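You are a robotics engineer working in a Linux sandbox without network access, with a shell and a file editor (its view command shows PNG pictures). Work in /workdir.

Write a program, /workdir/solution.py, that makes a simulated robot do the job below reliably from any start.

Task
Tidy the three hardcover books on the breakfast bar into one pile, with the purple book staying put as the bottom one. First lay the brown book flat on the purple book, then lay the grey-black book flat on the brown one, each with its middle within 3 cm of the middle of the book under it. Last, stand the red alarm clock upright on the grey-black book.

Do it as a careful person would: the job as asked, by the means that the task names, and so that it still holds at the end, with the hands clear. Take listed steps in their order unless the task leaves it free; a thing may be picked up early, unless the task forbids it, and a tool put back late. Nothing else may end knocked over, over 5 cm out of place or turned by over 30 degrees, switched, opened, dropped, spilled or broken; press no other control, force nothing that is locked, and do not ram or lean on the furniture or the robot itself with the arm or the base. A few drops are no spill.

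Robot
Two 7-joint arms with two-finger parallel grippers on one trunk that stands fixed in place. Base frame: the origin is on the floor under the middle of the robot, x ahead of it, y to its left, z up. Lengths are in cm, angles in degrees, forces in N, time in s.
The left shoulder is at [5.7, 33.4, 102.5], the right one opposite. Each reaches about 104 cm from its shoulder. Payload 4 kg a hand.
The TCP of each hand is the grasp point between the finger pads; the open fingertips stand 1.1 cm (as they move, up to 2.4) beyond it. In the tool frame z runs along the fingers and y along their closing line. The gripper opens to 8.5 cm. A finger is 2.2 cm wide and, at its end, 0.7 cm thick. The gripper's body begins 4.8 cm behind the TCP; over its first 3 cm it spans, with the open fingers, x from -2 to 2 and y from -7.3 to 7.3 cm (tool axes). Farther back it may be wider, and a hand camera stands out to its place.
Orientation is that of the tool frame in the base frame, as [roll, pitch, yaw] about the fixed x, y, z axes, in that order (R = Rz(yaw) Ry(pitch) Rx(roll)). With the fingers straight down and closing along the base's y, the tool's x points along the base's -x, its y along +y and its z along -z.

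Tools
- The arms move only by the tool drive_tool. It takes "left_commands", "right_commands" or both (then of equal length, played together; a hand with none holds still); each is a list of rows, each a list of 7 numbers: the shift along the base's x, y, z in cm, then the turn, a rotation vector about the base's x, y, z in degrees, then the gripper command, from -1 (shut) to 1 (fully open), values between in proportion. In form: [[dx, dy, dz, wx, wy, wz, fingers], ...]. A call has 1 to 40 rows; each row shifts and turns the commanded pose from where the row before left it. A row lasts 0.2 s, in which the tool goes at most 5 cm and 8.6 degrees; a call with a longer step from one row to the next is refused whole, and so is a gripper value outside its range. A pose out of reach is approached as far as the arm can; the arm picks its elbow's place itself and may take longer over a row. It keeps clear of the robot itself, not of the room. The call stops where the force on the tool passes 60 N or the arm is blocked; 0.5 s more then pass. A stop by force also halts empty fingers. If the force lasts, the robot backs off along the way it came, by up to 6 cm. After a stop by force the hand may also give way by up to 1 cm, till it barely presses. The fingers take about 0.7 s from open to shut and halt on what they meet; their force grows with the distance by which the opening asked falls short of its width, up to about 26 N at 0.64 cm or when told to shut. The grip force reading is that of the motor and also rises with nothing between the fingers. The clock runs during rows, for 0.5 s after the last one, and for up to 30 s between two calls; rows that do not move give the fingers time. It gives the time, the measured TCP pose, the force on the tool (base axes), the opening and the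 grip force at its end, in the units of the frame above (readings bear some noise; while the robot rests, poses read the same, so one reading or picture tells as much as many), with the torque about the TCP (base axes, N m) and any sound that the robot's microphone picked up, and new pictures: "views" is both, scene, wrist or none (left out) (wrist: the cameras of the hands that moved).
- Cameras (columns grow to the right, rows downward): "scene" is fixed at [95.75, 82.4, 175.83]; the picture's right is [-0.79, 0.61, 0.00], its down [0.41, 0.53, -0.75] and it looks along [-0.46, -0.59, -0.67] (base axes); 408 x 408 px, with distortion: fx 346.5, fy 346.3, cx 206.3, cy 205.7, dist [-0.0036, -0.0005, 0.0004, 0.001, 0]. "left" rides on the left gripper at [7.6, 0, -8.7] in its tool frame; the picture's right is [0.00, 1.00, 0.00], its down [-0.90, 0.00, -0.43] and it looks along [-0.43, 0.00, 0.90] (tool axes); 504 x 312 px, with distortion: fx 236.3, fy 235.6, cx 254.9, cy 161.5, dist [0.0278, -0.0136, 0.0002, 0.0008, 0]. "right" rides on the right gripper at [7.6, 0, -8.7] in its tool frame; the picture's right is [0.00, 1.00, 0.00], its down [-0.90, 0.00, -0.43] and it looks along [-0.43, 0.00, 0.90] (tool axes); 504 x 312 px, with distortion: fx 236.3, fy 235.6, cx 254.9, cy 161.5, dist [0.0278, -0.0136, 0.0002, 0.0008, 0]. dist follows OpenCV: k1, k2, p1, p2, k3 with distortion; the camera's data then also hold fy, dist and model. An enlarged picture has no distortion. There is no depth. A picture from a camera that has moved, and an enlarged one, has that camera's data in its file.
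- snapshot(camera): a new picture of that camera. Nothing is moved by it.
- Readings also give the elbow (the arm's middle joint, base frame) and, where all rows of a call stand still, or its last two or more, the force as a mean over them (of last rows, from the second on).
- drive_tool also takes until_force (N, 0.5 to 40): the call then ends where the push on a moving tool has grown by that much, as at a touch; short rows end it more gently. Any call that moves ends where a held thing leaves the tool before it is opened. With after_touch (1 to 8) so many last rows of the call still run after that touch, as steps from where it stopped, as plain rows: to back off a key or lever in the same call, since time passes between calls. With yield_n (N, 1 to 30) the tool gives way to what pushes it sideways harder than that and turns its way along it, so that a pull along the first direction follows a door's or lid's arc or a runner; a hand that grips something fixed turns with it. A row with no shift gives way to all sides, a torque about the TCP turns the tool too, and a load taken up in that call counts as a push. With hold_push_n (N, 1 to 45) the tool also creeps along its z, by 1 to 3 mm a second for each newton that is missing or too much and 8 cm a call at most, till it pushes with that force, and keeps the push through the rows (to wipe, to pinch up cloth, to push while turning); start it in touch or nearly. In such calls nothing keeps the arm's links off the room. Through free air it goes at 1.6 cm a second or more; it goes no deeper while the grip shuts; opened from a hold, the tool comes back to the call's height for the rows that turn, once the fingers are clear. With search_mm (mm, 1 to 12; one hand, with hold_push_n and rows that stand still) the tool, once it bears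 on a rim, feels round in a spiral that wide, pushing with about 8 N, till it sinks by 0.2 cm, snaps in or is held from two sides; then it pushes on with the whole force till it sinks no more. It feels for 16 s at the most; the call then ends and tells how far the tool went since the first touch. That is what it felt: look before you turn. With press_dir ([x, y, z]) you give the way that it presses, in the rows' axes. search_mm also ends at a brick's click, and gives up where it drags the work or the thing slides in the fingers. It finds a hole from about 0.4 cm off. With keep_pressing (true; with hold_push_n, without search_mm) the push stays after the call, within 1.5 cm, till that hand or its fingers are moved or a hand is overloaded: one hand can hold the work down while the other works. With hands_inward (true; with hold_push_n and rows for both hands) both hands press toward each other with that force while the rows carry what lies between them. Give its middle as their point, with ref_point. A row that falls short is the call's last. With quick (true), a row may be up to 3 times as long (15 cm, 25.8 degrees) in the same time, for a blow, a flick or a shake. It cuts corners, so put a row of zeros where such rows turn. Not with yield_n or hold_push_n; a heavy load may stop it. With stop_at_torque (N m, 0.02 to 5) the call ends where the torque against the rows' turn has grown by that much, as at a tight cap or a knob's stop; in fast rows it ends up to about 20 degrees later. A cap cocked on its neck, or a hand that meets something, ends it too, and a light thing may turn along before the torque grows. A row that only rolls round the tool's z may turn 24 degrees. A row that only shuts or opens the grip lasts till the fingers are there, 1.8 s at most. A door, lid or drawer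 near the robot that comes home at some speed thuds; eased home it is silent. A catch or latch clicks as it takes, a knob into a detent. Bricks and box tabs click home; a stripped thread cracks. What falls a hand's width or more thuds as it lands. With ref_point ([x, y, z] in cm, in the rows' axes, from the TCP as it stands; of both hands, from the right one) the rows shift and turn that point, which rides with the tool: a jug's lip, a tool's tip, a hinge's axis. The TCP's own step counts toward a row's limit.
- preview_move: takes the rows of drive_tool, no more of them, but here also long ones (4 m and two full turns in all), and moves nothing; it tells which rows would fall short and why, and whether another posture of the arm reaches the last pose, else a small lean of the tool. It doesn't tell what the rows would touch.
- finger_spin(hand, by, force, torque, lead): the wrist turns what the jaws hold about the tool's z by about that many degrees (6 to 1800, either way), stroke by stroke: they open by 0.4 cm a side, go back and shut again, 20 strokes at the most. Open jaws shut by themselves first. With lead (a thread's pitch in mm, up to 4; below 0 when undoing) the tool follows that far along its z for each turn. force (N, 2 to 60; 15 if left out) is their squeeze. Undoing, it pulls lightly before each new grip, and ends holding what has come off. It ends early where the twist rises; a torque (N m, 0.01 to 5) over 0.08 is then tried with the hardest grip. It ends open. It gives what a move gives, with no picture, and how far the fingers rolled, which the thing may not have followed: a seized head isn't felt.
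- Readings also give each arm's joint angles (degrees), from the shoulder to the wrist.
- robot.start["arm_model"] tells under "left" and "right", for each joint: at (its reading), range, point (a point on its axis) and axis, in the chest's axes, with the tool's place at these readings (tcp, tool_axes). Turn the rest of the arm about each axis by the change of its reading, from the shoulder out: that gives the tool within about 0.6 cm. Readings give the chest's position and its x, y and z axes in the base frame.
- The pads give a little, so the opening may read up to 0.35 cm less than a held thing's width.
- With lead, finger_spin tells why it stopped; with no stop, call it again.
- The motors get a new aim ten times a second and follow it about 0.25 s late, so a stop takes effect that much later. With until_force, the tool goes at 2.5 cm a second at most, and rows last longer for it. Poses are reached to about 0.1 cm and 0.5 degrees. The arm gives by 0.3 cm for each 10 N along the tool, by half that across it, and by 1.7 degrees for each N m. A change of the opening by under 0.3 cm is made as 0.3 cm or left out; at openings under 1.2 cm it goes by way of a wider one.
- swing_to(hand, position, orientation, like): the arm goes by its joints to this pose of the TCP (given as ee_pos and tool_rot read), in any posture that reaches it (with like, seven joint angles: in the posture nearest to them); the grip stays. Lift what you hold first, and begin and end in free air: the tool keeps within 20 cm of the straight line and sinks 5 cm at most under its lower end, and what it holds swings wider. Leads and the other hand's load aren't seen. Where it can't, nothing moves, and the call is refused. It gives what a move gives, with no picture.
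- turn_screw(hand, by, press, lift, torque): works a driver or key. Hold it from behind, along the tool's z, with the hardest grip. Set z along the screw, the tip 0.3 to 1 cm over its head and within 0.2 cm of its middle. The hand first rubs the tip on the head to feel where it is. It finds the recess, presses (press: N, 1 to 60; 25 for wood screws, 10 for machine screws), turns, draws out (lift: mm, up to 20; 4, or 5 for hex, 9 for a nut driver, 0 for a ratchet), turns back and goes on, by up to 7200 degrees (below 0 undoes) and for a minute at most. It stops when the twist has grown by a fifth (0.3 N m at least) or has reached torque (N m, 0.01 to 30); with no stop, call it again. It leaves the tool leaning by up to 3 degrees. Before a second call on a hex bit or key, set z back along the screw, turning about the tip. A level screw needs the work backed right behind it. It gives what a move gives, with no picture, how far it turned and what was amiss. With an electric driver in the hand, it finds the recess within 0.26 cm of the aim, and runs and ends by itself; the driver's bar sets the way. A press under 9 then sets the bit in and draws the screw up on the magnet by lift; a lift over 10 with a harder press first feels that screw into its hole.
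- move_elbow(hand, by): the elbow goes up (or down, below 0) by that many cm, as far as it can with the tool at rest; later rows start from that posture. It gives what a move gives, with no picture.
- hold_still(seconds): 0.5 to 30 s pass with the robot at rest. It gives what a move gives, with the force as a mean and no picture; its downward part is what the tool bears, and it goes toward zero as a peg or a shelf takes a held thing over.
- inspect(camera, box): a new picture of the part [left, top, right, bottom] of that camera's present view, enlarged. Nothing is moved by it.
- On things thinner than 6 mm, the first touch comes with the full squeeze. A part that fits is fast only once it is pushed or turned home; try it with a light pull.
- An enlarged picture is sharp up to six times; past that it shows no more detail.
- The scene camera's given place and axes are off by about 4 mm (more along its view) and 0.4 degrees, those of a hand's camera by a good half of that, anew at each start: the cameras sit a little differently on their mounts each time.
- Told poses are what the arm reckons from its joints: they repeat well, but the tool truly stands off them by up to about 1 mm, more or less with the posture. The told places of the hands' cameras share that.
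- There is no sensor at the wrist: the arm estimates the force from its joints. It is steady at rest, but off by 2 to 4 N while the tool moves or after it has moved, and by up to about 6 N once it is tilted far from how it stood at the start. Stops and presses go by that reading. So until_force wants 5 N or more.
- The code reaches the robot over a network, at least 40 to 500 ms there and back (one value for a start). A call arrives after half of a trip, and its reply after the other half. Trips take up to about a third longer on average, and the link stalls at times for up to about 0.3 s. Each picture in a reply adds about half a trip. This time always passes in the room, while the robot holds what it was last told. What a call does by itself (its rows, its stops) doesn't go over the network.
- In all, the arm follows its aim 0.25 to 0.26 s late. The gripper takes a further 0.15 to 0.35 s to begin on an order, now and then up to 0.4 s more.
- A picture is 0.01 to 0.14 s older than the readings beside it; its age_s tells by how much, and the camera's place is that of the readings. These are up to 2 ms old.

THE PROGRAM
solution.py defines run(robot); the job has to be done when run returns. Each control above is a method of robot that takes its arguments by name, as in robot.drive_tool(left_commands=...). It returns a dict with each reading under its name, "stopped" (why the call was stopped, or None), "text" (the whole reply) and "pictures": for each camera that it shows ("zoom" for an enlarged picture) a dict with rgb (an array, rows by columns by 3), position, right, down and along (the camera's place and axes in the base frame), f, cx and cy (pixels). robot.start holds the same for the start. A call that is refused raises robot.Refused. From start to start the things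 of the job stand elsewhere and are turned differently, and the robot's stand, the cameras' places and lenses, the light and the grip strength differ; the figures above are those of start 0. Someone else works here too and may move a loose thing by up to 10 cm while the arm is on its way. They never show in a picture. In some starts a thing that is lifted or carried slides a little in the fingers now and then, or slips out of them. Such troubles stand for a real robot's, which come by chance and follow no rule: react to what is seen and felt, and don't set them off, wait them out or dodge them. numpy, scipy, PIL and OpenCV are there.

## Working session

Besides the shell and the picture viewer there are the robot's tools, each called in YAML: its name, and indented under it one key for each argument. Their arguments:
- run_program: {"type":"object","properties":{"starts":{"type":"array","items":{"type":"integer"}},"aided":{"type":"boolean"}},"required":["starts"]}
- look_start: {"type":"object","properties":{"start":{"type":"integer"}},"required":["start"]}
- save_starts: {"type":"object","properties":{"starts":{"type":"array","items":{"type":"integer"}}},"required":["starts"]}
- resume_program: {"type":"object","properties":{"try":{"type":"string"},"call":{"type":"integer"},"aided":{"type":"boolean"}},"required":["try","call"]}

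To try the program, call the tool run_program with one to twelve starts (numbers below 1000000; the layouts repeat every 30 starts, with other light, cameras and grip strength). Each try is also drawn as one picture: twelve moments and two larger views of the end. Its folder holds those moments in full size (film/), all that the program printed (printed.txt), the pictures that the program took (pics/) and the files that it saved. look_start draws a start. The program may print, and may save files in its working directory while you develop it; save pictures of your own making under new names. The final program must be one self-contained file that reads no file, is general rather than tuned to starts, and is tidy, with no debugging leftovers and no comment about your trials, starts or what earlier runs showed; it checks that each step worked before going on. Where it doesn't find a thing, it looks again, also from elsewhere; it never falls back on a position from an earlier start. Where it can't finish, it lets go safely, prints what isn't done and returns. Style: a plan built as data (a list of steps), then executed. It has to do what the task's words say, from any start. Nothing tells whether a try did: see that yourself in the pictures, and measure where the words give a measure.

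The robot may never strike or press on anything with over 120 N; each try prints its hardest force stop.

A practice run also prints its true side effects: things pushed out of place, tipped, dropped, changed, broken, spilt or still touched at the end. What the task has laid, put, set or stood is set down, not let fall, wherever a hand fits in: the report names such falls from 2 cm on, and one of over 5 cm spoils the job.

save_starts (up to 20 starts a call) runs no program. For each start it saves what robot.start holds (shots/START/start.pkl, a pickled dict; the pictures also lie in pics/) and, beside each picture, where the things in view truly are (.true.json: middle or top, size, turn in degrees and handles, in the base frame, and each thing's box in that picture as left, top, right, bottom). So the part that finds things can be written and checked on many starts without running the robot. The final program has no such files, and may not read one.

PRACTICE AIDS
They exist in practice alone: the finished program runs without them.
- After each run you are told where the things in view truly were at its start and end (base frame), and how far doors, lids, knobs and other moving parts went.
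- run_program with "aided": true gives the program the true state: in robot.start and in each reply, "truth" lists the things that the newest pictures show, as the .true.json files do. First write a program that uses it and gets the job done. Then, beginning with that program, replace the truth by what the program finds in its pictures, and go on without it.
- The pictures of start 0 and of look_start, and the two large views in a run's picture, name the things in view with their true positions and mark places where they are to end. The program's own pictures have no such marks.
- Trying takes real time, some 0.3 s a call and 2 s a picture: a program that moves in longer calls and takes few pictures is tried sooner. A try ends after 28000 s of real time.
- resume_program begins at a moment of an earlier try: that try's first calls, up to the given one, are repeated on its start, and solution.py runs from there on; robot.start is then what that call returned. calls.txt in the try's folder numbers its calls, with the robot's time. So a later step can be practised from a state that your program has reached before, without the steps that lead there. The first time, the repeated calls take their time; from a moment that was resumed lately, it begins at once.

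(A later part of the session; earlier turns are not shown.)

```bash
cd /workdir; cat src/e_skills.py src/f_plan.py
```

```text
# ---------------------------------------------------------------- handling the books

BAR_CLEARANCE = 0.55             # kept between the lower fingertip and the bar's front
PILE_CLEARANCE = 0.8             # and between it and the spine of the book below
OVERHANG = 4.0                   # of the spine beyond the bar, for a full grip
FULL_DEPTH = 3.4                 # how far the fingers then reach onto the covers
LEAST_DEPTH = 0.7
MOST_STRAIN = 4.5                # of a level hand at the spine
LINKAGE_DROP = 7.3               # how far the lower finger's linkage hangs under a level hand
LINKAGE_BACK = 3.3               # and how far behind the fingertip it begins
HOVER = 2.0                      # between a carried book and the pile
PUSH, DRAW = 1, -1
STROKES = [(FULL_GAP, aside) for aside in (0, -2, 2, -4, 4)] + [(0.0, aside) for aside in (0, -3, 3, -6, 6, -8.5, 8.5)]


def spine_grip(hand, book, edge, skew):
    """The level pose that takes the spine with the lower fingertip clear of the bar, and the grip's depth."""
    width, _, thickness = book.size
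    azimuth = book.yaw + skew
    spine = book.at([-width / 2, 0, -thickness / 2])
    room = -edge.inside(spine) - BAR_CLEARANCE - FINGER_HALF * abs(np.sin(np.radians(azimuth - edge.yaw)))
    depth = min(room, FULL_DEPTH)
    tip = spine + depth / 2 * (heading(book.yaw) + heading(azimuth))
    return Pose(tip, pointing(azimuth, 0, 90 * SIDE[hand])).back(tip_ahead(thickness)), depth


def laying_pose(grip, book, base, edge, turn=0.0):
    """The hand's pose that lays a held book on another, as far on as the lower finger and its linkage allow."""
    centred = grip.turned(base.yaw + turn - book.yaw, book.top).shifted(base.top - book.top)
    centred = centred.at_height(base.top[2] + book.size[2] / 2)
    tip = centred.back(-tip_ahead(book.size[2])).point
    short = ((tip - base.top) @ heading(base.yaw) + base.size[0] / 2 + PILE_CLEARANCE
             + FINGER_HALF * abs(np.sin(np.radians(centred.azimuth - base.yaw))))
    if tip[2] - LINKAGE_DROP < BAR_TOP:
        short = max(short, min(edge.inside(tip) - LINKAGE_BACK, base.size[0] / 2 - 1.3))
    return centred.shifted(-short * heading(base.yaw))


def way_to_pile(book, base, edge):
    """The shift along the bar's edge that brings a book next to the pile without touching it."""
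    along = heading(edge.yaw + 90)
    along *= np.sign((base.top - book.top) @ along)
    return max(0.0, (base.corners() @ along).min() - (book.corners() @ along).max() - 1.5) * along


def lifting_pose(hand, grip, book, base, edge):
    """Where a gripped book is lifted: where it lies or, if it is too heavy there, squared and nearer to the pile."""
    if overreach(hand, grip) and SIDE[hand] * (book.yaw - edge.yaw) > 2:
        grip, book = grip.turned(edge.yaw - book.yaw, book.top).back(0.4), replace(book, yaw=edge.yaw)
    way = way_to_pile(book, base, edge)
    return grip.shifted(way * min(1.0, min(1.4 * overreach(hand, grip), 4.0) / max(np.linalg.norm(way), 0.1)))


def choose_grip(hand, book, base, edge):
    """The effort and the skew to the book of the grip that reaches both the book and the pile most easily."""
    def effort(skew):
        grip, _ = spine_grip(hand, book, edge, skew)
        return (2 * strain(hand, grip) + 2 * overreach(hand, lifting_pose(hand, grip, book, base, edge))
                + strain(hand, laying_pose(grip, book, base, edge)) + 0.2 * abs(skew))

    return min((effort(skew), skew) for skew in range(-30, 31, 5))


def choose_stroke(scene, book, shift):
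    """Hand, opening and poses of the easiest stroke that pushes a book or draws it, clear of the clock."""
    way = shift / np.linalg.norm(shift)
    across = np.cross(UP, way)
    half, breadth = book.size[[0, 1] if abs(way @ heading(book.yaw)) > 0.7 else [1, 0]] / 2
    outline = book.outline() - book.top
    height = max(other.top[2] for other in scene.books.values()) + 6

    def stroke(sense, dip, gap, aside):
        axes = pointing(np.degrees(np.arctan2(sense * way[1], sense * way[0])), dip)
        corner = tip_ahead(gap) * axes[:, 2] + sense * FINGER_HALF * axes[:, 0]
        contact = 1.2 * UP if sense == PUSH else 1.7 * (UP + way / np.tan(np.radians(dip)))
        middle = Pose(book.top + aside * across - contact - corner, axes)
        start = middle.shifted(((outline[np.abs(outline @ across - aside) < gap / 2 + 1.5] @ way).min() - 1.3) * way)
        above = start.at_height(height)
        return above.back(10).shifted([-8 * abs(way[1]), 0, 0]), above, start, middle.shifted(shift - half * way)

    def room(*manner):
        return min(scene.clock.distance(hand_points(pose, manner[2])) for pose in stroke(*manner))

    def cost(choice):
        hand, (sense, dip, gap, aside) = choice
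        poses = stroke(sense, dip, gap, aside)
        stretch = max(strain(hand, pose) for pose in poses)
        own_side = SIDE[hand] * (poses[2].back(WRIST_BACK).point[1] - scene.books["purple"].top[1] / 2)
        return (0.3 * stretch + 3 * max(0.0, stretch - 7) - 0.05 * min(own_side, 30)
                + 0.03 * abs(dip - (50 if sense == PUSH else 70)) + (sense == DRAW)
                + 5 * abs(aside) / breadth + 3 * (gap == 0) + 15 * max(0.0, 1.2 - room(sense, dip, gap, aside)))

    manners = [(sense, dip, gap, aside) for sense in (PUSH, DRAW) if sense * way @ heading(scene.edge.yaw) > -0.5
               for dip in range(40 if sense == PUSH else 55, 71, 5)
               for gap, aside in STROKES if abs(aside) + gap / 2 < breadth - 0.5]
    hand, manner = min(((hand, manner) for hand in SIDE for manner in manners), key=cost)
    if room(*manner) < 0:
        raise Trouble(f"the clock is in the way of the {book.name} book")
    return hand, manner[2], stroke(*manner)


def slide_book(scene, name, shift):
    """Slide a book with the fingertips."""
    arms = scene.arms
    hand, gap, (near, above, start, end) = choose_stroke(scene, scene.books[name], shift)
    arms.move(OTHER[hand], scene.side_post(OTHER[hand]))
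    arms.opening[hand] = gap
    arms.move(hand, near, above)
    if arms.feel(hand, start, 6):
        arms.feel(hand, end, 18)
    clear = arms.aim[hand].shifted(-0.7 * shift / np.linalg.norm(shift))
    arms.move(hand, clear, clear.at_height(above.point[2]))


def holds_book(arms, hand, name):
    return abs(arms.gap(hand) - BOOK_SIZE[name][2]) < 0.5


def take_book(scene, hand, name, skew):
    """Close a level hand on the spine, after drawing the book out far enough for a full grip."""
    arms, thickness = scene.arms, BOOK_SIZE[name][2]
    grip, _ = spine_grip(hand, scene.books[name], scene.edge, skew)
    arms.opening[hand] = thickness + 2.4
    arms.move(hand, grip.back(8))
    for _ in range(7):
        if not scene.update_book([arms.view(OTHER[hand])], name):
            raise Trouble(f"the {name} book is no longer where it was")
        book = scene.books[name]
        grip, depth = spine_grip(hand, book, scene.edge, skew)
        if depth < LEAST_DEPTH or strain(hand, grip) > MOST_STRAIN:
            raise Trouble(f"the {name} book has been moved")
        to_go = grip.point - arms.aim[hand].point
        if np.linalg.norm(np.cross(to_go, grip.axes[:, 2])) > 1.5:
            arms.move(hand, arms.aim[hand].back(3), grip.back(8))
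            continue
        if np.linalg.norm(to_go) > 4.5:
            arms.move(hand, grip.back(4))
            continue
        if arms.bear_on(hand, grip, 7):
            arms.move(hand, arms.aim[hand].back(BAR_CLEARANCE))
        arms.open_to(hand, 0)
        if not holds_book(arms, hand, name):
            raise Trouble(f"the fingers missed the {name} book")
        lacking = OVERHANG + scene.edge.inside(book.at([-book.size[0] / 2, 0, 0]))
        if lacking < 0.7 and np.linalg.norm(arms.aim[hand].point - grip.point) < 2.2:
            return
        arms.move(hand, arms.aim[hand].shifted(-lacking * heading(scene.edge.yaw) + 0.15 * UP), step=0.7)
        arms.open_to(hand, thickness + 2.4)
    raise Trouble(f"no full grip on the {name} book")


def carry(scene, hand, name, *path):
    """Move the level hand that holds a book, and the book's reckoned place with it; tell whether the grip holds."""
    arms, book = scene.arms, scene.books[name]
    start, end = arms.aim[hand], path[-1]
    arms.move(hand, *path, step=1.5)
    scene.books[name] = replace(book, top=end.point + end.axes @ start.axes.T @ (book.top - start.point),
                                yaw=book.yaw + end.azimuth - start.azimuth)
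    return holds_book(arms, hand, name)


def aim_book(scene, hand, name, under):
    """See how a book sits in the hand and where the pile is; give the hand's pose over the pile."""
    grip, view = scene.arms.aim[hand], scene.arms.view(OTHER[hand])
    book = scene.books[name] = track_book([view], scene.books[name], (4, 5), 20) or scene.books[name]
    scene.update_book([view], under)
    choices = {turn: laying_pose(grip, book, scene.books[under], scene.edge, turn) for turn in range(-30, 31, 5)}
    return choices[min(choices, key=lambda turn: strain(hand, choices[turn]) + 0.25 * abs(turn))].shifted(HOVER * UP)


def bring_book(scene, hand, name, under):
    """Lift a held book and carry it along the bar's edge, then inward, till it hovers over the other."""
    slipped = Trouble(f"the {name} book has slipped in the fingers")
    length, thickness = BOOK_SIZE[name][1:]
    grip = scene.arms.aim[hand]
    nearer = lifting_pose(hand, grip, scene.books[name], scene.books[under], scene.edge)
    lifted = nearer.at_height(scene.books[under].top[2] + thickness / 2 + HOVER)
    dragged = [grip.shifted(0.8 * UP), nearer.shifted(1.5 * UP)] if overreach(hand, grip) else []
    if not carry(scene, hand, name, *dragged, lifted):
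        raise slipped
    hover, inward = aim_book(scene, hand, name, under), heading(scene.edge.yaw)
    to_go = (hover.point - lifted.point) @ inward
    entry = lifted.shifted(min(to_go + 1.5, 0) * inward)
    abreast = hover.shifted(min(-to_go, 1.5) * inward)
    overlapping = entry.toward(abreast, 1 - (length - 2) / max(np.linalg.norm(abreast.point - entry.point), length - 2))
    if not carry(scene, hand, name, entry, overlapping):
        carry(scene, hand, name, entry, lifted)
        raise slipped
    path = [abreast, hover]
    for _ in range(4):
        if not carry(scene, hand, name, *path):
            raise slipped
        path = [aim_book(scene, hand, name, under)]
        if np.linalg.norm(path[0].point - scene.arms.aim[hand].point) < 0.8:
            return
    raise Trouble(f"the {name} book does not come to rest over the {under} book")


def lay_book(scene, name, under):
    """Carry a book by its spine onto another, or first slide it to where a hand can take it."""
    arms, book, base, edge = scene.arms, scene.books[name], scene.books[under], scene.edge
    hand = "right" if book.top[1] > base.top[1] else "left"      # the nearer arm has no room for a level hand
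    effort, skew = choose_grip(hand, book, base, edge)
    grip, depth = spine_grip(hand, book, edge, skew)
    way = way_to_pile(book, base, edge)
    apart = np.linalg.norm(way) > 4
    askew = abs(book.yaw - edge.yaw) > 20 or strain(hand, grip) > MOST_STRAIN - 0.5 and not apart
    if depth < LEAST_DEPTH + 0.1 or askew:
        lacking = OVERHANG - 1.0 + edge.inside(book.top) - book.size[0] / 2
        return slide_book(scene, name, -np.copysign(max(abs(lacking), 0.5), lacking) * heading(edge.yaw))
    if effort > 6.0 and apart:
        return slide_book(scene, name, way * (1 - 1.0 / np.linalg.norm(way)))

    arms.move(OTHER[hand], scene.post(OTHER[hand], 0.6 * SIDE[hand] * (base.top - book.top)[1]))
    take_book(scene, hand, name, skew)
    bring_book(scene, hand, name, under)
    if not arms.set_down(hand, HOVER + 0.7, 8):
        raise Trouble(f"nothing bears the {name} book")
    arms.open_to(hand, book.size[2] + 2.0)
    arms.move(hand, arms.aim[hand].back(6), step=2.0)


def book_offset(scene, name, under):
    """From a book's middle to that of the book under it, level."""
    return (scene.books[under].top - scene.books[name].top) * [1, 1, 0]


def book_is_on(scene, name, under):
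    return over(scene.books[name].top, scene.books[under])


def book_is_centred(scene, name, under):
    """A book that is still free is centred closely; one that bears a load is left if it is well within the 3 cm."""
    loaded = scene.is_covered(name) or over(scene.clock.foot, scene.books[name])
    return np.linalg.norm(book_offset(scene, name, under)) < (2.4 if loaded else 1.4)


def centre_book(scene, name, under):
    """Slide a book over the one under it, along whichever side it is farther off; one that overhangs it goes first."""
    if scene.is_covered(name) and not book_is_centred(scene, PILE[-1], name):
        name, under = PILE[-1], name
    offset, yaw = book_offset(scene, name, under), scene.books[under].yaw
    way = max((heading(yaw), heading(yaw + 90)), key=lambda way: abs(offset @ way))
    slide_book(scene, name, (offset @ way) * way)


# ---------------------------------------------------------------- handling the clock

HOOK_DIP = 18.0
HOOK_GAP = 1.8
HOOK_DEPTH = 1.7                 # how far the lower finger reaches through the handle


def hook_pose(hand, handle, azimuth):
    """The pose with the lower finger through the clock's handle and the upper one over it."""
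    axes = pointing(azimuth, HOOK_DIP, 90 * SIDE[hand])
    return Pose(handle + 0.1 * UP, axes).back(tip_ahead(HOOK_GAP) - HOOK_DEPTH)


def pinch_pose(handle, azimuth, dip):
    """The pose with a finger before and a finger behind the clock's handle."""
    return Pose(handle - 0.4 * UP, pointing(azimuth, dip)).back(0.4)


def outward_turn(hand, azimuth):
    """By how much a hand points to its own side, which brings its wrist toward the other arm."""
    return max(0.0, SIDE[hand] * azimuth - 20)


def hook_choices(clock):
    """Cost, hand and azimuth of each way to put a finger squarely enough through the handle."""
    return [(strain(hand, hook_pose(hand, clock.handle + 5 * UP, azimuth)) + 0.08 * abs(askew)
             + 0.01 * abs(azimuth) + 0.1 * outward_turn(hand, azimuth), hand, azimuth)
            for hand in SIDE for side in (-90, 90) for askew in range(-20, 21, 5)
            for azimuth in [wrap(clock.yaw + side + askew)] if abs(azimuth) < 110]


def see_clock_still(scene, views):
    """Find the clock more exactly with the newest view added; that view has to show it where it stood."""
    before = scene.clock
    if not scene.update_clock(views[-1:]) or np.linalg.norm(scene.clock.foot - before.foot) > 1.5:
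        raise Trouble("the clock has been moved")
    if len(views) > 1:
        scene.update_clock(views)


def take_handle(arms, hand, pose):
    arms.move(hand, pose, step=1.0)
    arms.open_to(hand, 0)
    if not holds_handle(arms, hand):
        raise Trouble("the fingers missed the clock's handle")


def holds_handle(arms, hand):
    return 0.12 < arms.gap(hand) < 0.9


def turn_clock(scene, under):
    """Pinch the handle and turn the clock where it stands, so that a finger can go through the handle."""
    arms, clock = scene.arms, scene.clock
    if not clock.upright:
        raise Trouble("the clock has fallen over")

    def cost(choice):
        hand, start, end, dip = choice
        return (sum(strain(hand, pinch_pose(clock.handle, azimuth, dip)) + 0.1 * outward_turn(hand, azimuth)
                    for azimuth in (start, end))
                + 0.04 * abs(wrap(start - clock.yaw, 180)) + 0.01 * abs(end - start) + 0.03 * abs(dip - 50) + 2 * ease[end])

    azimuths = range(-70, 71, 10)
    ease = {end: min(hook_choices(replace(clock, yaw=end)))[0] for end in azimuths}
    hand, start, end, dip = min(((hand, start, end, dip) for hand in SIDE for start in azimuths for end in azimuths
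                                 for dip in (20, 30, 40, 50) if abs(wrap(start - clock.yaw, 180)) < 50), key=cost)
    arms.move(OTHER[hand], scene.side_post(OTHER[hand]))
    for standoff in (14, 6):
        arms.move(hand, pinch_pose(scene.clock.handle, start, dip).back(standoff))
        see_clock_still(scene, [arms.view(hand)])
    handle = scene.clock.handle
    take_handle(arms, hand, pinch_pose(handle, start, dip))
    turn = [pinch_pose(handle + 0.5 * UP, azimuth, dip) for azimuth in np.linspace(start, end, 8)]
    if not arms.follow({hand: turn + [pinch_pose(handle, end, dip)]}, 2.0):
        raise Trouble("the clock was not turned all the way")
    arms.open_to(hand, FULL_GAP)
    arms.move(hand, arms.aim[hand].back(8), step=2.0)


def hook_clock(scene, hand, azimuth):
    """Come up to the clock, looking again on the way, put a finger through its handle and shut the hand."""
    arms = scene.arms
    arms.move(hand, pinch_pose(scene.clock.handle, azimuth, 40).back(14))
    views = [arms.view(hand)]
    see_clock_still(scene, views)
    _, _, azimuth = min(choice for choice in hook_choices(scene.clock) if choice[1] == hand)
    arms.opening[hand] = HOOK_GAP
    for standoff in (12, 4):
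        arms.move(hand, hook_pose(hand, scene.clock.handle, azimuth).back(standoff))
        views.append(arms.view(hand))
        see_clock_still(scene, views)
    hook = hook_pose(hand, scene.clock.handle, azimuth)
    arms.move(hand, hook.back(3.5))
    take_handle(arms, hand, hook)


def unhook_clock(scene, hand):
    """Open the hand and draw it out of the handle; if the clock comes along, put it back and try a flatter way."""
    arms, rest, stood = scene.arms, scene.arms.aim[hand], scene.clock
    arms.open_to(hand, HOOK_GAP)
    for flatter in (0.3, 1.6, 2.2):
        arms.move(hand, rest.back(4.5).shifted(-flatter * UP), step=0.7)
        if scene.update_clock([arms.view(hand)]) and np.linalg.norm(scene.clock.foot - stood.foot) < 2.2:
            return
        scene.clock = stood
        arms.move(hand, rest, step=0.7)
    raise Trouble("the clock does not come off the finger")


def stand_clock(scene, under):
    """Carry the clock onto the top book with a finger through its handle."""
    arms = scene.arms
    _, hand, azimuth = min(hook_choices(scene.clock))
    arms.move(OTHER[hand], scene.side_post(OTHER[hand]))
    hook_clock(scene, hand, azimuth)

    hook, goal = arms.aim[hand], scene.books[under].top
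    turned = min(range(-70, 71, 5), key=lambda end: strain(hand, hook_pose(hand, goal + CLOCK_HANDLE * UP, end))
                 + 0.1 * outward_turn(hand, end) + 0.02 * abs(end - hook.azimuth))
    stood = Clock(goal, scene.clock.yaw + turned - hook.azimuth)
    rocking = CLOCK_HANDLE * stood.lean - 0.15 * UP       # it hangs plumb, and takes up its lean once it bears
    above = hook_pose(hand, stood.handle - rocking + 1.3 * UP, turned)
    lifted = hook.at_height(above.point[2])
    arms.move(hand, lifted, above, step=1.5)
    if not holds_handle(arms, hand):
        raise Trouble("the clock has slipped from the fingers")
    taken, scene.clock = scene.clock, stood
    scene.update_book([arms.view(OTHER[hand])], under, behind=arms.outlines(hand))
    if np.linalg.norm(scene.books[under].top - goal) > 2.0 or not arms.set_down(hand, 2.4, 5):
        scene.clock = taken
        arms.move(hand, above, lifted, step=1.5)
        raise Trouble(f"the {under} book is not under the clock")
    arms.move(hand, arms.aim[hand].shifted(rocking), step=0.4)
    unhook_clock(scene, hand)


def clock_is_on(scene, under):
    return scene.clock.upright and over(scene.clock.foot, scene.books[under], 3.0)


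def clock_is_ready(scene, under):
    return clock_is_on(scene, under) or scene.clock.upright and min(hook_choices(scene.clock))[0] < 3.0


def make_ready(scene):
    """Bring both arms into their easy posture."""
    for hand in SIDE:
        if not scene.arms.is_at_ease(hand):
            scene.arms.ease(hand, scene.post(hand))


def stand_back(scene):
    """Set down whatever is held, let go, and draw both hands back to where they are free."""
    arms = scene.arms
    for hand in SIDE:
        if arms.opening[hand] == 0 and arms.gap(hand) > 0.12:
            arms.set_down(hand, 12, 7)
            arms.open_to(hand, arms.gap(hand) + 1.5)
        pose = arms.aim[hand]
        if abs(pose.axes[2, 2]) < 0.2:
            if arms.follow({hand: [pose.back(max(scene.edge.inside(pose.point) + 10.5, 0))]}, 2.0):
                arms.follow({hand: [scene.post(hand)]})
        elif pose.point[2] < LOOKOUT_HEIGHT - 1:
            arms.follow({hand: [pose.back(8), pose.back(8).shifted(5 * UP)]}, 2.0)


# ---------------------------------------------------------------- the plan

@dataclass
class Step:
    words: str
    do: callable
    is_done: callable
    things: tuple


PLAN = [
    Step("lay the brown book on the purple book", lay_book, book_is_on, ("brown", "purple")),
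    Step("centre the brown book on the purple book", centre_book, book_is_centred, ("brown", "purple")),
    Step("lay the grey-black book on the brown book", lay_book, book_is_on, ("grey-black", "brown")),
    Step("centre the grey-black book on the brown book", centre_book, book_is_centred, ("grey-black", "brown")),
    Step("turn the alarm clock's handle toward a hand", turn_clock, clock_is_ready, ("grey-black",)),
    Step("stand the alarm clock on the grey-black book", stand_clock, clock_is_on, ("grey-black",)),
]
MOST_ROUNDS = 22
MOST_TROUBLES = 4                # in a row


def run(robot):
    """Look, do the first step of the plan that does not hold yet, and look again, until all of them hold."""
    scene = Scene(Arms(robot))
    left_to_do, troubles = PLAN, 0
    for rounds_left in range(MOST_ROUNDS, -1, -1):
        try:
            scene.survey()
            left_to_do = [step for step in PLAN if not step.is_done(scene, *step.things)]
            if not left_to_do or not rounds_left or troubles >= MOST_TROUBLES:
                break
            print("Next:", left_to_do[0].words)
            make_ready(scene)
            left_to_do[0].do(scene, *left_to_do[0].things)
            troubles = 0
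        except (Trouble, robot.Refused) as trouble:
            print("Trouble:", trouble)
            troubles += 1
        stand_back(scene)
        if troubles > MOST_TROUBLES:
            break
    for step in left_to_do:
        print("Not done:", step.words)
    if not left_to_do:
        print("Done: the books are piled and the clock stands on them.")
```

```bash
cd /workdir; cat dev/z_log.py; cat dev/lg.sh; cut -c1-220 runs/033_start76/log.txt | sed -n 1,110p; cat runs/033_start76/printed.txt; ls runs/033_start76 runs/033_start76/pics | head -80
```

```text
# ======== DEV ONLY
import pickle as _pk, time as _time, traceback as _tb
np.set_printoptions(precision=2,suppress=True,linewidth=220)
_LOG=open('log.txt','w')
def _log(*a): print(*a,file=_LOG,flush=True)
_NM={220:'brown',228:'purple',200:'grey-black'}
_TR={}
def _truth(r):
    o={}
    for t in r.get('truth') or []:
        if t['name']=='book':o[_NM[round(max(t['size'])*10)]]=t
        if t['name']=='alarm clock':o['clock']=t
    return o
class _Proxy:
    def __init__(s,robot): s._r=robot; s.start=robot.start; s.Refused=robot.Refused; s.n=0; s.pics=[]; s.last=robot.start
    def __getattr__(s,k):
        f=getattr(s._r,k)
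        def call(**a):
            s.n+=1
            fr=[x.name for x in _tb.extract_stack()[:-1] if x.name not in('play','follow','run','_run','<module>','<listcomp>','call','_run_code','_run_module_as_main')][-3:]
            try: r=f(**a)
            except Exception as e: _log(s.n,k,'REFUSED',e); raise
            if k=='snapshot':
                T=_truth(r); ch=''
                for n,t in T.items():
                    if n not in _TR or np.linalg.norm(np.subtract(t['centre'],_TR[n]['centre']))>0.15 or t.get('tilt')!=_TR[n].get('tilt'):
                        ch+=f" {n}={t['centre']} yaw{t.get('yaw')} tilt{t.get('tilt')} z{t['foot_top_z']}"
                    _TR[n]=t
                _log(f"{s.n} snap {a['camera']} {fr}",'TRUTH'+ch if ch else '')
                s.pics.append((s.n,a['camera'],r['pictures'][a['camera']],r.get('truth'),{q:s.last[q] for q in s.last if q.startswith(('left_','right_'))}))
            else:
                if 'time' in r: s.last=r
                for h in SIDE:
                    if h+'_commands' in a or a.get('hand')==h:
                        _log(f"{s.n} t={r['time']} {'>'.join(fr)} {h} n={len(a.get(h+'_commands',[]))} p={r[h+'_ee_pos']} r={r[h+'_tool_rot']} F={r[h+'_ft_force']} gap={r[h+'_finger_gap']} q={[round(x) for x in r[h+'_joint angles']]}",'STOP '+str(r['stopped']).split(':',1)[-1][:45] if r['stopped'] else '')
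                for l in r['text'].split('\n'):
                    if l.strip() and not l.startswith(('left_','right_','chest','time','stops so far','stopped in row')) and 'joints allow' not in l: _log('      >>',l[:250])
            return r
        return call
_ub=Scene.update_book
def _ub2(s,views,name,**k):
    ok=_ub(s,views,name,**k); b=s.books.get(name); t=_TR.get(name)
    _log('      book',name,ok,b and b.top,b and np.round([b.yaw,b.roll,b.pitch],1),'err',b and t and b.at([0,0,-b.size[2]/2])-t['centre']); return ok
Scene.update_book=_ub2
_uc=Scene.update_clock
def _uc2(s,*a,**k):
    ok=_uc(s,*a,**k); b=s.clock; t=_TR.get('clock')
    _log('      clock',ok,b and b.foot,b and np.round([b.yaw,b.match,b.upright],2),'err',b and t and (b.foot+7.7*UP-t['centre'],round(wrap(b.yaw-t['yaw'])))); return ok
Scene.update_clock=_uc2
_run=run; _print=print
def print(*a,**k):
    if 'file' in k: return _print(*a,**k)
    _print('##',*a,file=_LOG,flush=True)
    if not str(a[0]).startswith('Next'): _print(*a)
def run(robot):
    p=_Proxy(robot)
    try: _run(p)
    except Exception: _log(_tb.format_exc()); _print(_tb.format_exc()[-600:])
    _pk.dump(p.pics,open('pics.pkl','wb'))
#!/bin/sh
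# lg.sh RUN FROM TO
awk -v a=$2 -v b=$3 '/^[0-9]+ /{n=$1} n>=a && n<=b' /workdir/runs/$1/log.txt | sed -e 's/_run_module_as_main>//; s/_run_code>//; s/\[._run_code., /[/' | cut -c1-${4:-230}
1 t=7.2 first_look>face_forward>swing left n=0 p=[42.04, 29.99, 127.02] r=[179.8, -38.1, 0.2] F=[-0.7, 0.5, 0.3] gap=8.53 q=[7, -18, -1, 92, 5, 69, -9] 
2 t=15.8 first_look>face_forward>swing right n=0 p=[41.98, -29.97, 126.97] r=[-179.9, -38.0, 0.0] F=[0.8, -0.4, -1.5] gap=8.53 q=[6, -18, -2, 92, 5, 69, -8] 
3 t=17.9 first_look>views_from>take_posts left n=4 p=[53.92, 22.09, 124.02] r=[-179.8, -37.6, 0.0] F=[0.4, -1.8, 2.4] gap=8.53 q=[9, 0, -12, 83, 14, 62, -23] 
3 t=17.9 first_look>views_from>take_posts right n=4 p=[54.0, -22.11, 124.15] r=[-180.0, -38.0, 0.1] F=[0.8, 0.7, 0.4] gap=8.53 q=[8, 0, -12, 83, 14, 62, -23] 
4 snap left ['first_look', 'views_from', 'view'] TRUTH brown=[71.8, 24.5, 93.2] yaw-46.0 tilt90 z[91.5, 94.9] purple=[71.5, -2.4, 93.0] yaw0.0 tilt90 z[91.5, 94.4] grey-black=[71.0, -32.0, 93.1] yaw0.0 tilt90 z[91.5, 94.
5 snap right ['first_look', 'views_from', 'view'] 
6 t=20.4 first_look>views_from>take_posts left n=3 p=[47.06, 27.84, 124.04] r=[179.9, -38.1, 0.0] F=[0.8, -0.1, -0.2] gap=8.53 q=[5, -12, -5, 93, 6, 61, -12] 
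6 t=20.4 first_look>views_from>take_posts right n=3 p=[47.09, -27.93, 123.83] r=[-180.0, -38.0, 0.1] F=[-0.3, 0.1, -0.4] gap=8.53 q=[5, -12, -6, 93, 6, 61, -12] 
7 snap left ['first_look', 'views_from', 'view'] 
8 snap right ['first_look', 'views_from', 'view'] 
9 t=23.3 first_look>views_from>take_posts left n=5 p=[63.92, 18.27, 123.98] r=[-179.8, -30.3, -0.3] F=[-0.7, -1.7, -0.3] gap=8.53 q=[13, 21, -10, 53, 15, 78, -21] 
9 t=23.3 first_look>views_from>take_posts right n=5 p=[63.88, -21.88, 124.16] r=[179.7, -30.1, -0.2] F=[-0.1, 0.9, -0.7] gap=8.53 q=[10, 19, -9, 55, 12, 77, -17] 
10 snap left ['first_look', 'views_from', 'view'] 
11 snap right ['first_look', 'views_from', 'view'] 
12 t=25.1 survey>views_from>take_posts left n=1 p=[63.13, 18.06, 123.91] r=[179.8, -30.0, -0.1] F=[-0.7, 0.2, 0.8] gap=8.53 q=[13, 20, -11, 55, 15, 78, -22] 
12 t=25.1 survey>views_from>take_posts right n=1 p=[63.12, -21.82, 123.87] r=[-179.8, -29.9, -0.1] F=[-0.7, 0.2, 0.1] gap=8.53 q=[9, 18, -9, 57, 11, 76, -17] 
13 snap left ['survey', 'views_from', 'view'] 
14 snap right ['survey', 'views_from', 'view'] 
      clock True [86.77  9.85 91.5 ] [157.3   0.6   1. ] err (array([0.07, 0.45, 0.1 ]), 0)
      book grey-black True [ 71.27 -31.93  94.7 ] [-0.3  0.   0. ] err [0.27 0.07 0.  ]
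      book brown True [71.56 25.1  94.9 ] [0.8 0.  0. ] err [-0.24  0.6   0.  ]
      book purple False [71.95 -1.86 94.4 ] [0.9 0.  0. ] err [ 0.45  0.54 -0.05]
15 t=29.1 survey>views_from>take_posts left n=3 p=[63.01, 28.16, 124.04] r=[180.0, -44.8, 0.1] F=[-0.8, -1.7, 0.6] gap=8.53 q=[1, 6, -8, 81, 9, 49, -12] 
15 t=29.1 survey>views_from>take_posts right n=3 p=[63.06, -31.92, 124.05] r=[-179.9, -45.2, 0.1] F=[-0.4, -1.1, -0.2] gap=8.53 q=[-4, 5, -7, 82, 2, 48, -3] 
16 snap left ['survey', 'views_from', 'view'] 
17 snap right ['survey', 'views_from', 'view'] 
      clock True [86.3   9.98 91.5 ] [153.63   0.65   1.  ] err (array([-0.4 ,  0.58,  0.1 ]), -3)
      book grey-black True [ 71.27 -31.95  94.7 ] [-0.4  0.   0. ] err [0.27 0.05 0.  ]
      book brown True [71.4  25.09 94.9 ] [0.1 0.  0. ] err [-0.4   0.59  0.  ]
      book purple False [71.95 -1.86 94.4 ] [0.9 0.  0. ] err [ 0.45  0.54 -0.05]
18 t=32.6 survey>views_from>take_posts left n=4 p=[63.19, 15.16, 124.02] r=[179.9, -20.1, 0.5] F=[0.0, 0.0, 1.2] gap=8.53 q=[19, 32, -5, 30, 11, 99, -20] 
18 t=32.6 survey>views_from>take_posts right n=4 p=[63.15, -18.9, 123.97] r=[179.8, -19.9, 0.2] F=[-0.1, -0.9, -0.5] gap=8.53 q=[14, 30, -9, 34, 11, 97, -17] 
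19 snap left ['survey', 'views_from', 'view'] 
20 snap right ['survey', 'views_from', 'view'] 
      clock True [86.19 10.12 91.5 ] [158.29   0.72   1.  ] err (array([-0.51,  0.72,  0.1 ]), 1)
      book grey-black True [ 71.3  -31.92  94.7 ] [-0.  0.  0.] err [0.3  0.08 0.  ]
      book brown True [71.51 25.08 94.9 ] [0.1 0.  0. ] err [-0.29  0.58  0.  ]
      book purple False [71.95 -1.86 94.4 ] [0.9 0.  0. ] err [ 0.45  0.54 -0.05]
## Trouble: not to be seen: purple book
21 t=35.3 survey>views_from>take_posts left n=2 p=[63.03, 18.08, 123.92] r=[-179.7, -29.7, -0.3] F=[-1.3, -1.2, 0.9] gap=8.53 q=[17, 20, -5, 54, 12, 78, -20] 
21 t=35.3 survey>views_from>take_posts right n=2 p=[63.11, -21.77, 124.01] r=[179.9, -29.6, -0.2] F=[-0.4, 0.1, -0.5] gap=8.53 q=[10, 18, -9, 56, 12, 77, -17] 
22 snap left ['survey', 'views_from', 'view'] 
23 snap right ['survey', 'views_from', 'view'] 
      clock True [86.72  9.69 91.5 ] [154.65   0.59   1.  ] err (array([0.02, 0.29, 0.1 ]), -2)
      book grey-black True [ 71.27 -31.97  94.7 ] [-0.1  0.   0. ] err [0.27 0.03 0.  ]
      book brown True [71.48 25.11 94.9 ] [0.3 0.  0. ] err [-0.32  0.61  0.  ]
      book purple False [71.95 -1.86 94.4 ] [0.9 0.  0. ] err [ 0.45  0.54 -0.05]
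24 t=38.4 survey>views_from>take_posts left n=3 p=[63.11, 28.2, 124.06] r=[-179.9, -45.1, -0.2] F=[-1.9, -1.2, 2.4] gap=8.53 q=[5, 6, -3, 81, 8, 48, -10] 
24 t=38.4 survey>views_from>take_posts right n=3 p=[63.01, -31.89, 123.98] r=[-179.6, -45.2, 0.1] F=[0.9, -2.6, 0.2] gap=8.53 q=[-4, 5, -6, 82, 2, 47, -2] 
25 snap left ['survey', 'views_from', 'view'] 
26 snap right ['survey', 'views_from', 'view'] 
      clock True [86.27  9.99 91.5 ] [152.11   0.65   1.  ] err (array([-0.43,  0.59,  0.1 ]), -5)
      book grey-black True [ 71.27 -31.91  94.7 ] [-0.4  0.   0. ] err [0.27 0.09 0.  ]
      book brown True [71.36 25.09 94.9 ] [-0.1  0.   0. ] err [-0.44  0.59  0.  ]
      book purple False [71.95 -1.86 94.4 ] [0.9 0.  0. ] err [ 0.45  0.54 -0.05]
27 t=41.9 survey>views_from>take_posts left n=4 p=[63.1, 15.11, 124.01] r=[179.9, -20.2, 0.0] F=[-1.0, -0.5, 0.8] gap=8.53 q=[19, 32, -5, 31, 10, 99, -20] 
27 t=41.9 survey>views_from>take_posts right n=4 p=[63.13, -18.86, 124.09] r=[179.9, -20.0, 0.0] F=[1.2, -0.3, 0.8] gap=8.53 q=[14, 29, -8, 34, 11, 97, -17] 
28 snap left ['survey', 'views_from', 'view'] 
29 snap right ['survey', 'views_from', 'view'] 
      clock True [86.14 10.04 91.5 ] [157.18   0.73   1.  ] err (array([-0.56,  0.64,  0.1 ]), 0)
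      book grey-black True [ 71.3  -31.91  94.7 ] [0.1 0.  0. ] err [0.3  0.09 0.  ]
      book brown True [71.5  25.08 94.9 ] [0. 0. 0.] err [-0.3   0.58  0.  ]
      book purple False [71.95 -1.86 94.4 ] [0.9 0.  0. ] err [ 0.45  0.54 -0.05]
## Trouble: not to be seen: purple book
30 t=44.3 survey>views_from>take_posts left n=2 p=[63.11, 18.11, 123.86] r=[-179.8, -29.8, -0.2] F=[-0.4, -2.3, 1.2] gap=8.53 q=[17, 20, -5, 54, 12, 78, -20] 
30 t=44.3 survey>views_from>take_posts right n=2 p=[63.07, -21.85, 123.82] r=[179.8, -29.8, 0.1] F=[1.2, -0.2, 0.7] gap=8.53 q=[10, 18, -8, 57, 12, 76, -17] 
31 snap left ['survey', 'views_from', 'view'] 
32 snap right ['survey', 'views_from', 'view'] 
      clock True [86.74  9.83 91.5 ] [156.33   0.59   1.  ] err (array([0.04, 0.43, 0.1 ]), -1)
      book grey-black True [ 71.29 -31.97  94.7 ] [-0.1  0.   0. ] err [0.29 0.03 0.  ]
      book brown True [71.5  25.07 94.9 ] [0.5 0.  0. ] err [-0.3   0.57  0.  ]
      book purple False [71.95 -1.86 94.4 ] [0.9 0.  0. ] err [ 0.45  0.54 -0.05]
33 t=47.5 survey>views_from>take_posts left n=3 p=[63.06, 28.13, 124.12] r=[-180.0, -45.2, 0.2] F=[-0.1, -1.3, 1.2] gap=8.53 q=[6, 6, -2, 82, 8, 48, -11] 
33 t=47.5 survey>views_from>take_posts right n=3 p=[63.08, -31.93, 124.08] r=[180.0, -45.2, -0.2] F=[0.0, 0.0, -1.3] gap=8.53 q=[-4, 5, -6, 82, 3, 48, -3] 
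34 snap left ['survey', 'views_from', 'view'] 
35 snap right ['survey', 'views_from', 'view'] 
      clock True [86.22  9.97 91.5 ] [152.53   0.65   1.  ] err (array([-0.48,  0.57,  0.1 ]), -4)
      book grey-black True [ 71.24 -31.91  94.7 ] [-0.3  0.   0. ] err [0.24 0.09 0.  ]
      book brown True [71.34 25.07 94.9 ] [0. 0. 0.] err [-0.46  0.57  0.  ]
      book purple True [71.71 -1.61 94.4 ] [-1.5  0.   0. ] err [ 0.21  0.79 -0.05]
## Next: lay the brown book on the purple book
36 t=49.9 lay_book>move left n=4 p=[63.06, 14.44, 124.08] r=[-180.0, -30.3, 0.5] F=[0.8, -0.1, -0.1] gap=8.53 q=[21, 22, -6, 51, 15, 80, -25] 
37 t=54.0 lay_book>take_book>move right n=17 p=[55.13, 24.16, 93.28] r=[90.1, 0.0, 95.1] F=[3.0, -2.7, -1.8] gap=5.84 q=[82, 68, 20, 77, 97, 63, -59] 
38 snap left ['lay_book', 'take_book', 'view'] 
      book brown True [71.46 25.22 94.9 ] [-0.3  0.   0. ] err [-0.34  0.72  0.  ]
39 t=55.2 lay_book>take_book>move right n=2 p=[59.09, 24.8, 93.29] r=[90.1, -0.1, 95.2] F=[1.0, -2.2, -0.6] gap=5.84 q=[78, 70, 21, 72, 98, 60, -57] 
40 snap left ['lay_book', 'take_book', 'view'] 
      book brown True [71.45 25.21 94.9 ] [-0.3  0.   0. ] err [-0.35  0.71  0.  ]
41 t=58.8 take_book>bear_on>feel right n=14 p=[63.06, 25.09, 93.34] r=[90.1, -0.2, 95.2] F=[1.9, -3.9, -1.0] gap=5.8 q=[74, 72, 21, 67, 99, 57, -55] 
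42 t=61.5 lay_book>take_book>open_to right n=4 p=[63.03, 25.08, 93.25] r=[90.6, 0.0, 95.2] F=[1.8, -3.1, -1.4] gap=3.36 q=[74, 72, 21, 67, 99, 57, -55] 
43 t=62.7 lay_book>take_book>move right n=3 p=[60.99, 25.11, 93.39] r=[90.9, 0.0, 95.2] F=[2.2, -3.3, -7.5] gap=3.36 q=[76, 70, 21, 69, 98, 58, -55] 
44 t=66.0 lay_book>take_book>open_to right n=4 p=[60.98, 25.1, 93.34] r=[90.1, -0.1, 95.3] F=[2.3, -3.2, -1.4] gap=5.84 q=[76, 71, 21, 69, 99, 59, -56] 
45 snap left ['lay_book', 'take_book', 'view'] TRUTH brown=[69.7, 24.5, 93.2] yaw-24.0 tilt90 z[91.5, 94.9]
      book brown True [69.32 25.19 94.9 ] [0. 0. 0.] err [-0.38  0.69  0.  ]
46 t=68.2 take_book>bear_on>feel right n=7 p=[62.99, 25.12, 93.3] r=[90.2, -0.1, 95.3] F=[1.6, -2.0, -2.0] gap=5.84 q=[74, 72, 21, 67, 99, 57, -55] 
47 t=70.9 lay_book>take_book>open_to right n=4 p=[62.94, 25.1, 93.26] r=[90.6, -0.1, 95.2] F=[2.9, -1.9, -2.9] gap=3.36 q=[74, 72, 21, 67, 99, 57, -55] 
48 t=72.3 bring_book>carry>move right n=4 p=[62.93, 25.12, 98.29] r=[90.2, -0.3, 95.3] F=[2.8, -3.5, -9.3] gap=3.36 q=[75, 66, 21, 68, 99, 56, -52] 
49 snap left ['bring_book', 'aim_book', 'view'] TRUTH brown=[69.7, 24.5, 98.3] yaw141.0 tilt90 z[96.5, 100.1]
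      book purple True [71.12 -1.61 94.4 ] [-0.1  0.   0. ] err [-0.38  0.79 -0.05]
50 t=74.1 bring_book>carry>move right n=1 p=[61.48, 25.2, 98.16] r=[90.2, -0.3, 95.3] F=[3.5, -3.8, -9.6] gap=3.36 q=[76, 66, 21, 70, 98, 57, -52] 
51 t=75.7 bring_book>carry>move right n=5 p=[61.54, 18.28, 98.26] r=[90.0, -0.3, 95.0] F=[3.0, -1.8, -9.4] gap=3.36 q=[76, 61, 24, 86, 106, 57, -66] 
52 t=79.0 bring_book>carry>move right n=14 p=[61.67, -1.72, 98.18] r=[90.2, -0.3, 94.7] F=[2.6, -1.6, -9.2] gap=3.36 q=[68, 53, 27, 120, 133, 68, -98] 
53 t=80.8 bring_book>carry>move right n=2 p=[60.28, -1.75, 98.13] r=[90.0, -0.2, 94.7] F=[1.3, -2.7, -9.0] gap=3.36 q=[70, 53, 26, 122, 132, 69, -98] 
54 snap left ['bring_book', 'aim_book', 'view'] TRUTH brown=[67.1, -2.4, 98.2] yaw136.0 tilt90 z[96.4, 99.9]
      book purple True [71.12 -1.61 94.4 ] [-0.1  0.   0. ] err [-0.38  0.79 -0.05]
55 t=83.9 set_down>bear_on>feel right n=10 p=[60.31, -1.68, 96.04] r=[89.7, 0.1, 94.7] F=[1.8, -1.7, -3.6] gap=3.36 q=[69, 57, 26, 121, 131, 71, -100] STOP  the force on the tool changed by as much as 
56 t=85.4 set_down>bear_on>feel right n=3 p=[60.28, -1.67, 95.94] r=[88.9, 0.2, 94.7] F=[2.5, -2.2, -2.2] gap=3.36 q=[69, 58, 26, 121, 131, 72, -101] STOP  the force on the tool changed by as much as 
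57 t=86.2 lay_book>set_down>bear_on right n=1 p=[60.26, -1.72, 96.06] r=[89.6, 0.1, 95.1] F=[1.7, -2.5, -1.5] gap=3.36 q=[69, 57, 26, 121, 132, 71, -101] 
58 t=88.6 lay_book>open_to right n=4 p=[60.25, -1.72, 96.05] r=[89.5, 0.1, 95.1] F=[1.3, -2.0, -1.4] gap=5.44 q=[69, 57, 26, 121, 132, 72, -101] 
59 t=89.8 lay_book>move right n=3 p=[54.27, -2.19, 96.01] r=[90.0, -0.2, 95.2] F=[3.5, -2.4, -1.9] gap=5.44 q=[75, 56, 23, 129, 125, 76, -103] 
Trouble: not to be seen: purple book
Trouble: not to be seen: purple book
Done: the books are piled and the clock stands on them.
runs/033_start76:
calls.txt
film
film.png
log.txt
pics
pics.pkl
printed.txt
solution.py

runs/033_start76/pics:
000_left.json
000_left.png
000_right.json
000_right.png
000_scene.json
000_scene.png
006_left.json
006_left.png
007_right.json
007_right.png
009_left.json
009_left.png
010_right.json
010_right.png
013_left.json
013_left.png
014_right.json
014_right.png
016_left.json
016_left.png
017_right.json
017_right.png
020_left.json
020_left.png
021_right.json
021_right.png
023_left.json
023_left.png
024_right.json
024_right.png
027_left.json
027_left.png
028_right.json
028_right.png
030_left.json
030_left.png
031_right.json
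031_right.png
034_left.json
034_left.png
035_right.json
035_right.png
037_left.json
037_left.png
038_right.json
038_right.png
041_left.json
041_left.png
042_right.json
042_right.png
046_left.json
046_left.png
048_left.json
048_left.png
054_left.json
054_left.png
059_left.json
059_left.png
066_left.json
066_left.png
077_left.json
077_left.png
078_right.json
078_right.png
091_left.json
091_left.png
092_right.json
092_right.png
096_right.json
```

```bash
cd /workdir; cat dev/pk.py dev/ev.py dev/unseen.py
```

```text
"""pk.py RUN n1 n2 ... -> /tmp/m.png montage of the pictures by call number"""
import sys,pickle,numpy as np,cv2
P=pickle.load(open(f'/workdir/runs/{sys.argv[1]}/pics.pkl','rb'))
want=[int(a) for a in sys.argv[2:]]
ims=[]
for n,cam,p,t,r in P:
    if n in want:
        im=p['rgb'][:,:,::-1].copy(); cv2.putText(im,f'{n} {cam}',(4,16),0,0.55,(0,255,255),2); ims.append(im)
c=min(3,len(ims))
while len(ims)%c: ims.append(ims[0]*0)
cv2.imwrite('/tmp/m.png',np.vstack([np.hstack(ims[i:i+c]) for i in range(0,len(ims),c)]))
import sys
sys.argv,args=sys.argv[:1],sys.argv[1:]
exec(open('/workdir/dev/reg.py').read().split("if __name__")[0])
tiles=[]
for a in args:
    run,n0,k=a.split(':'); k={'g':'grey-black','b':'brown','p':'purple'}[k]
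    for n,cam,p,r,T,known,ex in items('/workdir/runs/'+run.replace('_','_start')):
        if n!=int(n0): continue
        v=mkview(cam,p,r); edge=Edge(np.array([ex,0,BAR_TOP]),0.0)
        b=Book(k,np.array(known[k]['centre'])+[0,0,BOOK_SIZE[k][2]/2])
        g=plan_grid(b.top,(16,20))[::-1,::-1]; rgb,seen=v.sample(g)
        ev=(cover_evidence(k,rgb)&seen)
        big=cv2.resize(v.sample(plan_grid(b.top,(16,20),cell=0.4/3)[::-1,::-1])[0],(303,243)).astype(np.uint8)
        s,held,vis=search_book([v],b,(14,14),30,edge=edge)
        f,sup=fit_book([v],s); f0,sup0=fit_book([v],b)
        print(a,'search',(s.top-b.top)[:2],s.yaw,round(held,2),round(vis,2),'fit',(f.top-b.top)[:2],np.round(sup,2),'from truth',(f0.top-b.top)[:2],np.round(sup0,2))
        rays,sides=cover_border(v,f0)[:2]
        for q in v.position+rays: cv2.circle(big,(int(151-(q[1]-b.top[1])*7.5),int(121-(q[0]-b.top[0])*7.5)),1,(0,255,0),-1)
        cv2.putText(big,a,(3,12),0,0.45,(255,255,0),1)
        tiles.append(np.vstack([big,cv2.resize(np.dstack([ev*255,ev*255,np.maximum(ev*255,~seen*120)]).astype(np.uint8),(303,243),interpolation=0)]))
c=min(5,len(tiles))
while len(tiles)%c: tiles.append(tiles[0]*0)
cv2.imwrite('/tmp/m.png',np.vstack([np.hstack(tiles[i:i+c]) for i in range(0,len(tiles),c)])[:,:,::-1])
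import pickle,numpy as np
R=pickle.load(open('/tmp/reg.pkl','rb'))
u=[r for r in R if np.isnan(r[5]).any()]
print(' '.join(f"{r[0][:3]}_{r[0][9:]}:{r[1]}:{r[3][0]}({int(r[4][0])},{int(r[4][1])};{int(np.isnan(r[5]).sum())})" for r in u if 15<r[4][0]<490 and r[4][1]<250))
```

```bash
cd /workdir; python3 dev/pk.py 033_start76 4 5 13 14 34 35; cat dev/reg.py
```

```text
"""Regression of local book tracking on saved pictures: from the true place and from wrong guesses."""
import pickle,sys,glob,time
from multiprocessing import Pool
exec(''.join(open(f'/workdir/src/{f}.py').read() for f in ('a_facts','b_vision','c_motion','d_scene')))
np.set_printoptions(precision=2,suppress=True,linewidth=200)
NM={220:'brown',228:'purple',200:'grey-black'}
def tr(T):
    o={}
    for t in T or []:
        if t['name']=='book':o[NM[round(max(t['size'])*10)]]=t
        if t['name']=='alarm clock':o['clock']=t
    return o
def pose(r,h): return Pose(np.array(r[h+'_ee_pos']),Rotation.from_euler('xyz',r[h+'_tool_rot'],degrees=True).as_matrix())
def mkview(cam,p,r):
    return View(p,r[cam+'_finger_gap'],p['gains'])
def items(run):
    P=pickle.load(open(run+'/pics.pkl','rb')); known={}; ex=None; G={}
    for n,cam,p,t,r in P:
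        p['gains']=G.setdefault(cam,white_balance(p))
        T=tr(t); known.update(T)
        if ex is None and 'purple' in T: ex=T['purple']['centre'][0]-5.2
        yield n,cam,p,r,T,dict(known),ex
def one(run):
    out=[]; seen=set()
    for n,cam,p,r,T,known,ex in items(run):
        if abs(p['along'][2])<0.6 or ex is None: continue
        v=mkview(cam,p,r); edge=Edge(np.array([ex,0,BAR_TOP]),0.0)
        B={k:Book(k,np.array(t['centre'])+[0,0,BOOK_SIZE[k][2]/2]) for k,t in known.items() if k!='clock'}
        for k in T:
            if k=='clock' or abs(T[k]['tilt']-90)>6: continue
            if any(o!=k and B[o].top[2]>B[k].top[2]+1 and over(B[o].top,B[k]) for o in B): continue
            px=v.project(B[k].top)
            if not(-40<px[0]<544 and -20<px[1]<312): continue
            key=(k,cam,tuple(np.round(B[k].top)),tuple(np.round(v.position/2)),tuple(np.round(pose(r,OTHER[cam]).point/4)))
            if key in seen: continue
            seen.add(key)
            hid=[B[o].corners(0.3) for o in B if PILE.index(o)>PILE.index(k)]
            if 'clock' in known: hid.append(Clock(np.array(known['clock']['centre'])-7.6*UP,known['clock']['yaw']).corners())
            errs=[]
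            for d in((0.3,-0.3),(-4,0.5),(0,5),(-5,-4)):
                b=track_book([v],replace(B[k],top=B[k].top+[d[0],d[1],0]),hidden_by=hid,edge=edge)
                errs.append(np.linalg.norm(b.top-B[k].top) if b else np.nan)
            out.append((run.split('/')[-1],n,cam,k,px.round(),np.array(errs)))
    return out
if __name__=='__main__':
    runs=[r for a in sys.argv[1:] for r in sorted(glob.glob('/workdir/runs/'+a))]
    t0=time.time()
    with Pool() as pool: R=sum(pool.map(one,runs,1),[])
    for k in PILE:
        E=np.array([r[5] for r in R if r[3]==k])
        print(k,len(E),'unseen',np.isnan(E).sum(0),'wrong',(E>1.0).sum(0),'median',np.nanmedian(E).round(2))
    bad=[r for r in R if (r[5]>1.0).any()]
    for r in bad[:25]: print(*r)
    pickle.dump(R,open('/tmp/reg.pkl','wb')); print(round(time.time()-t0),'s')
```

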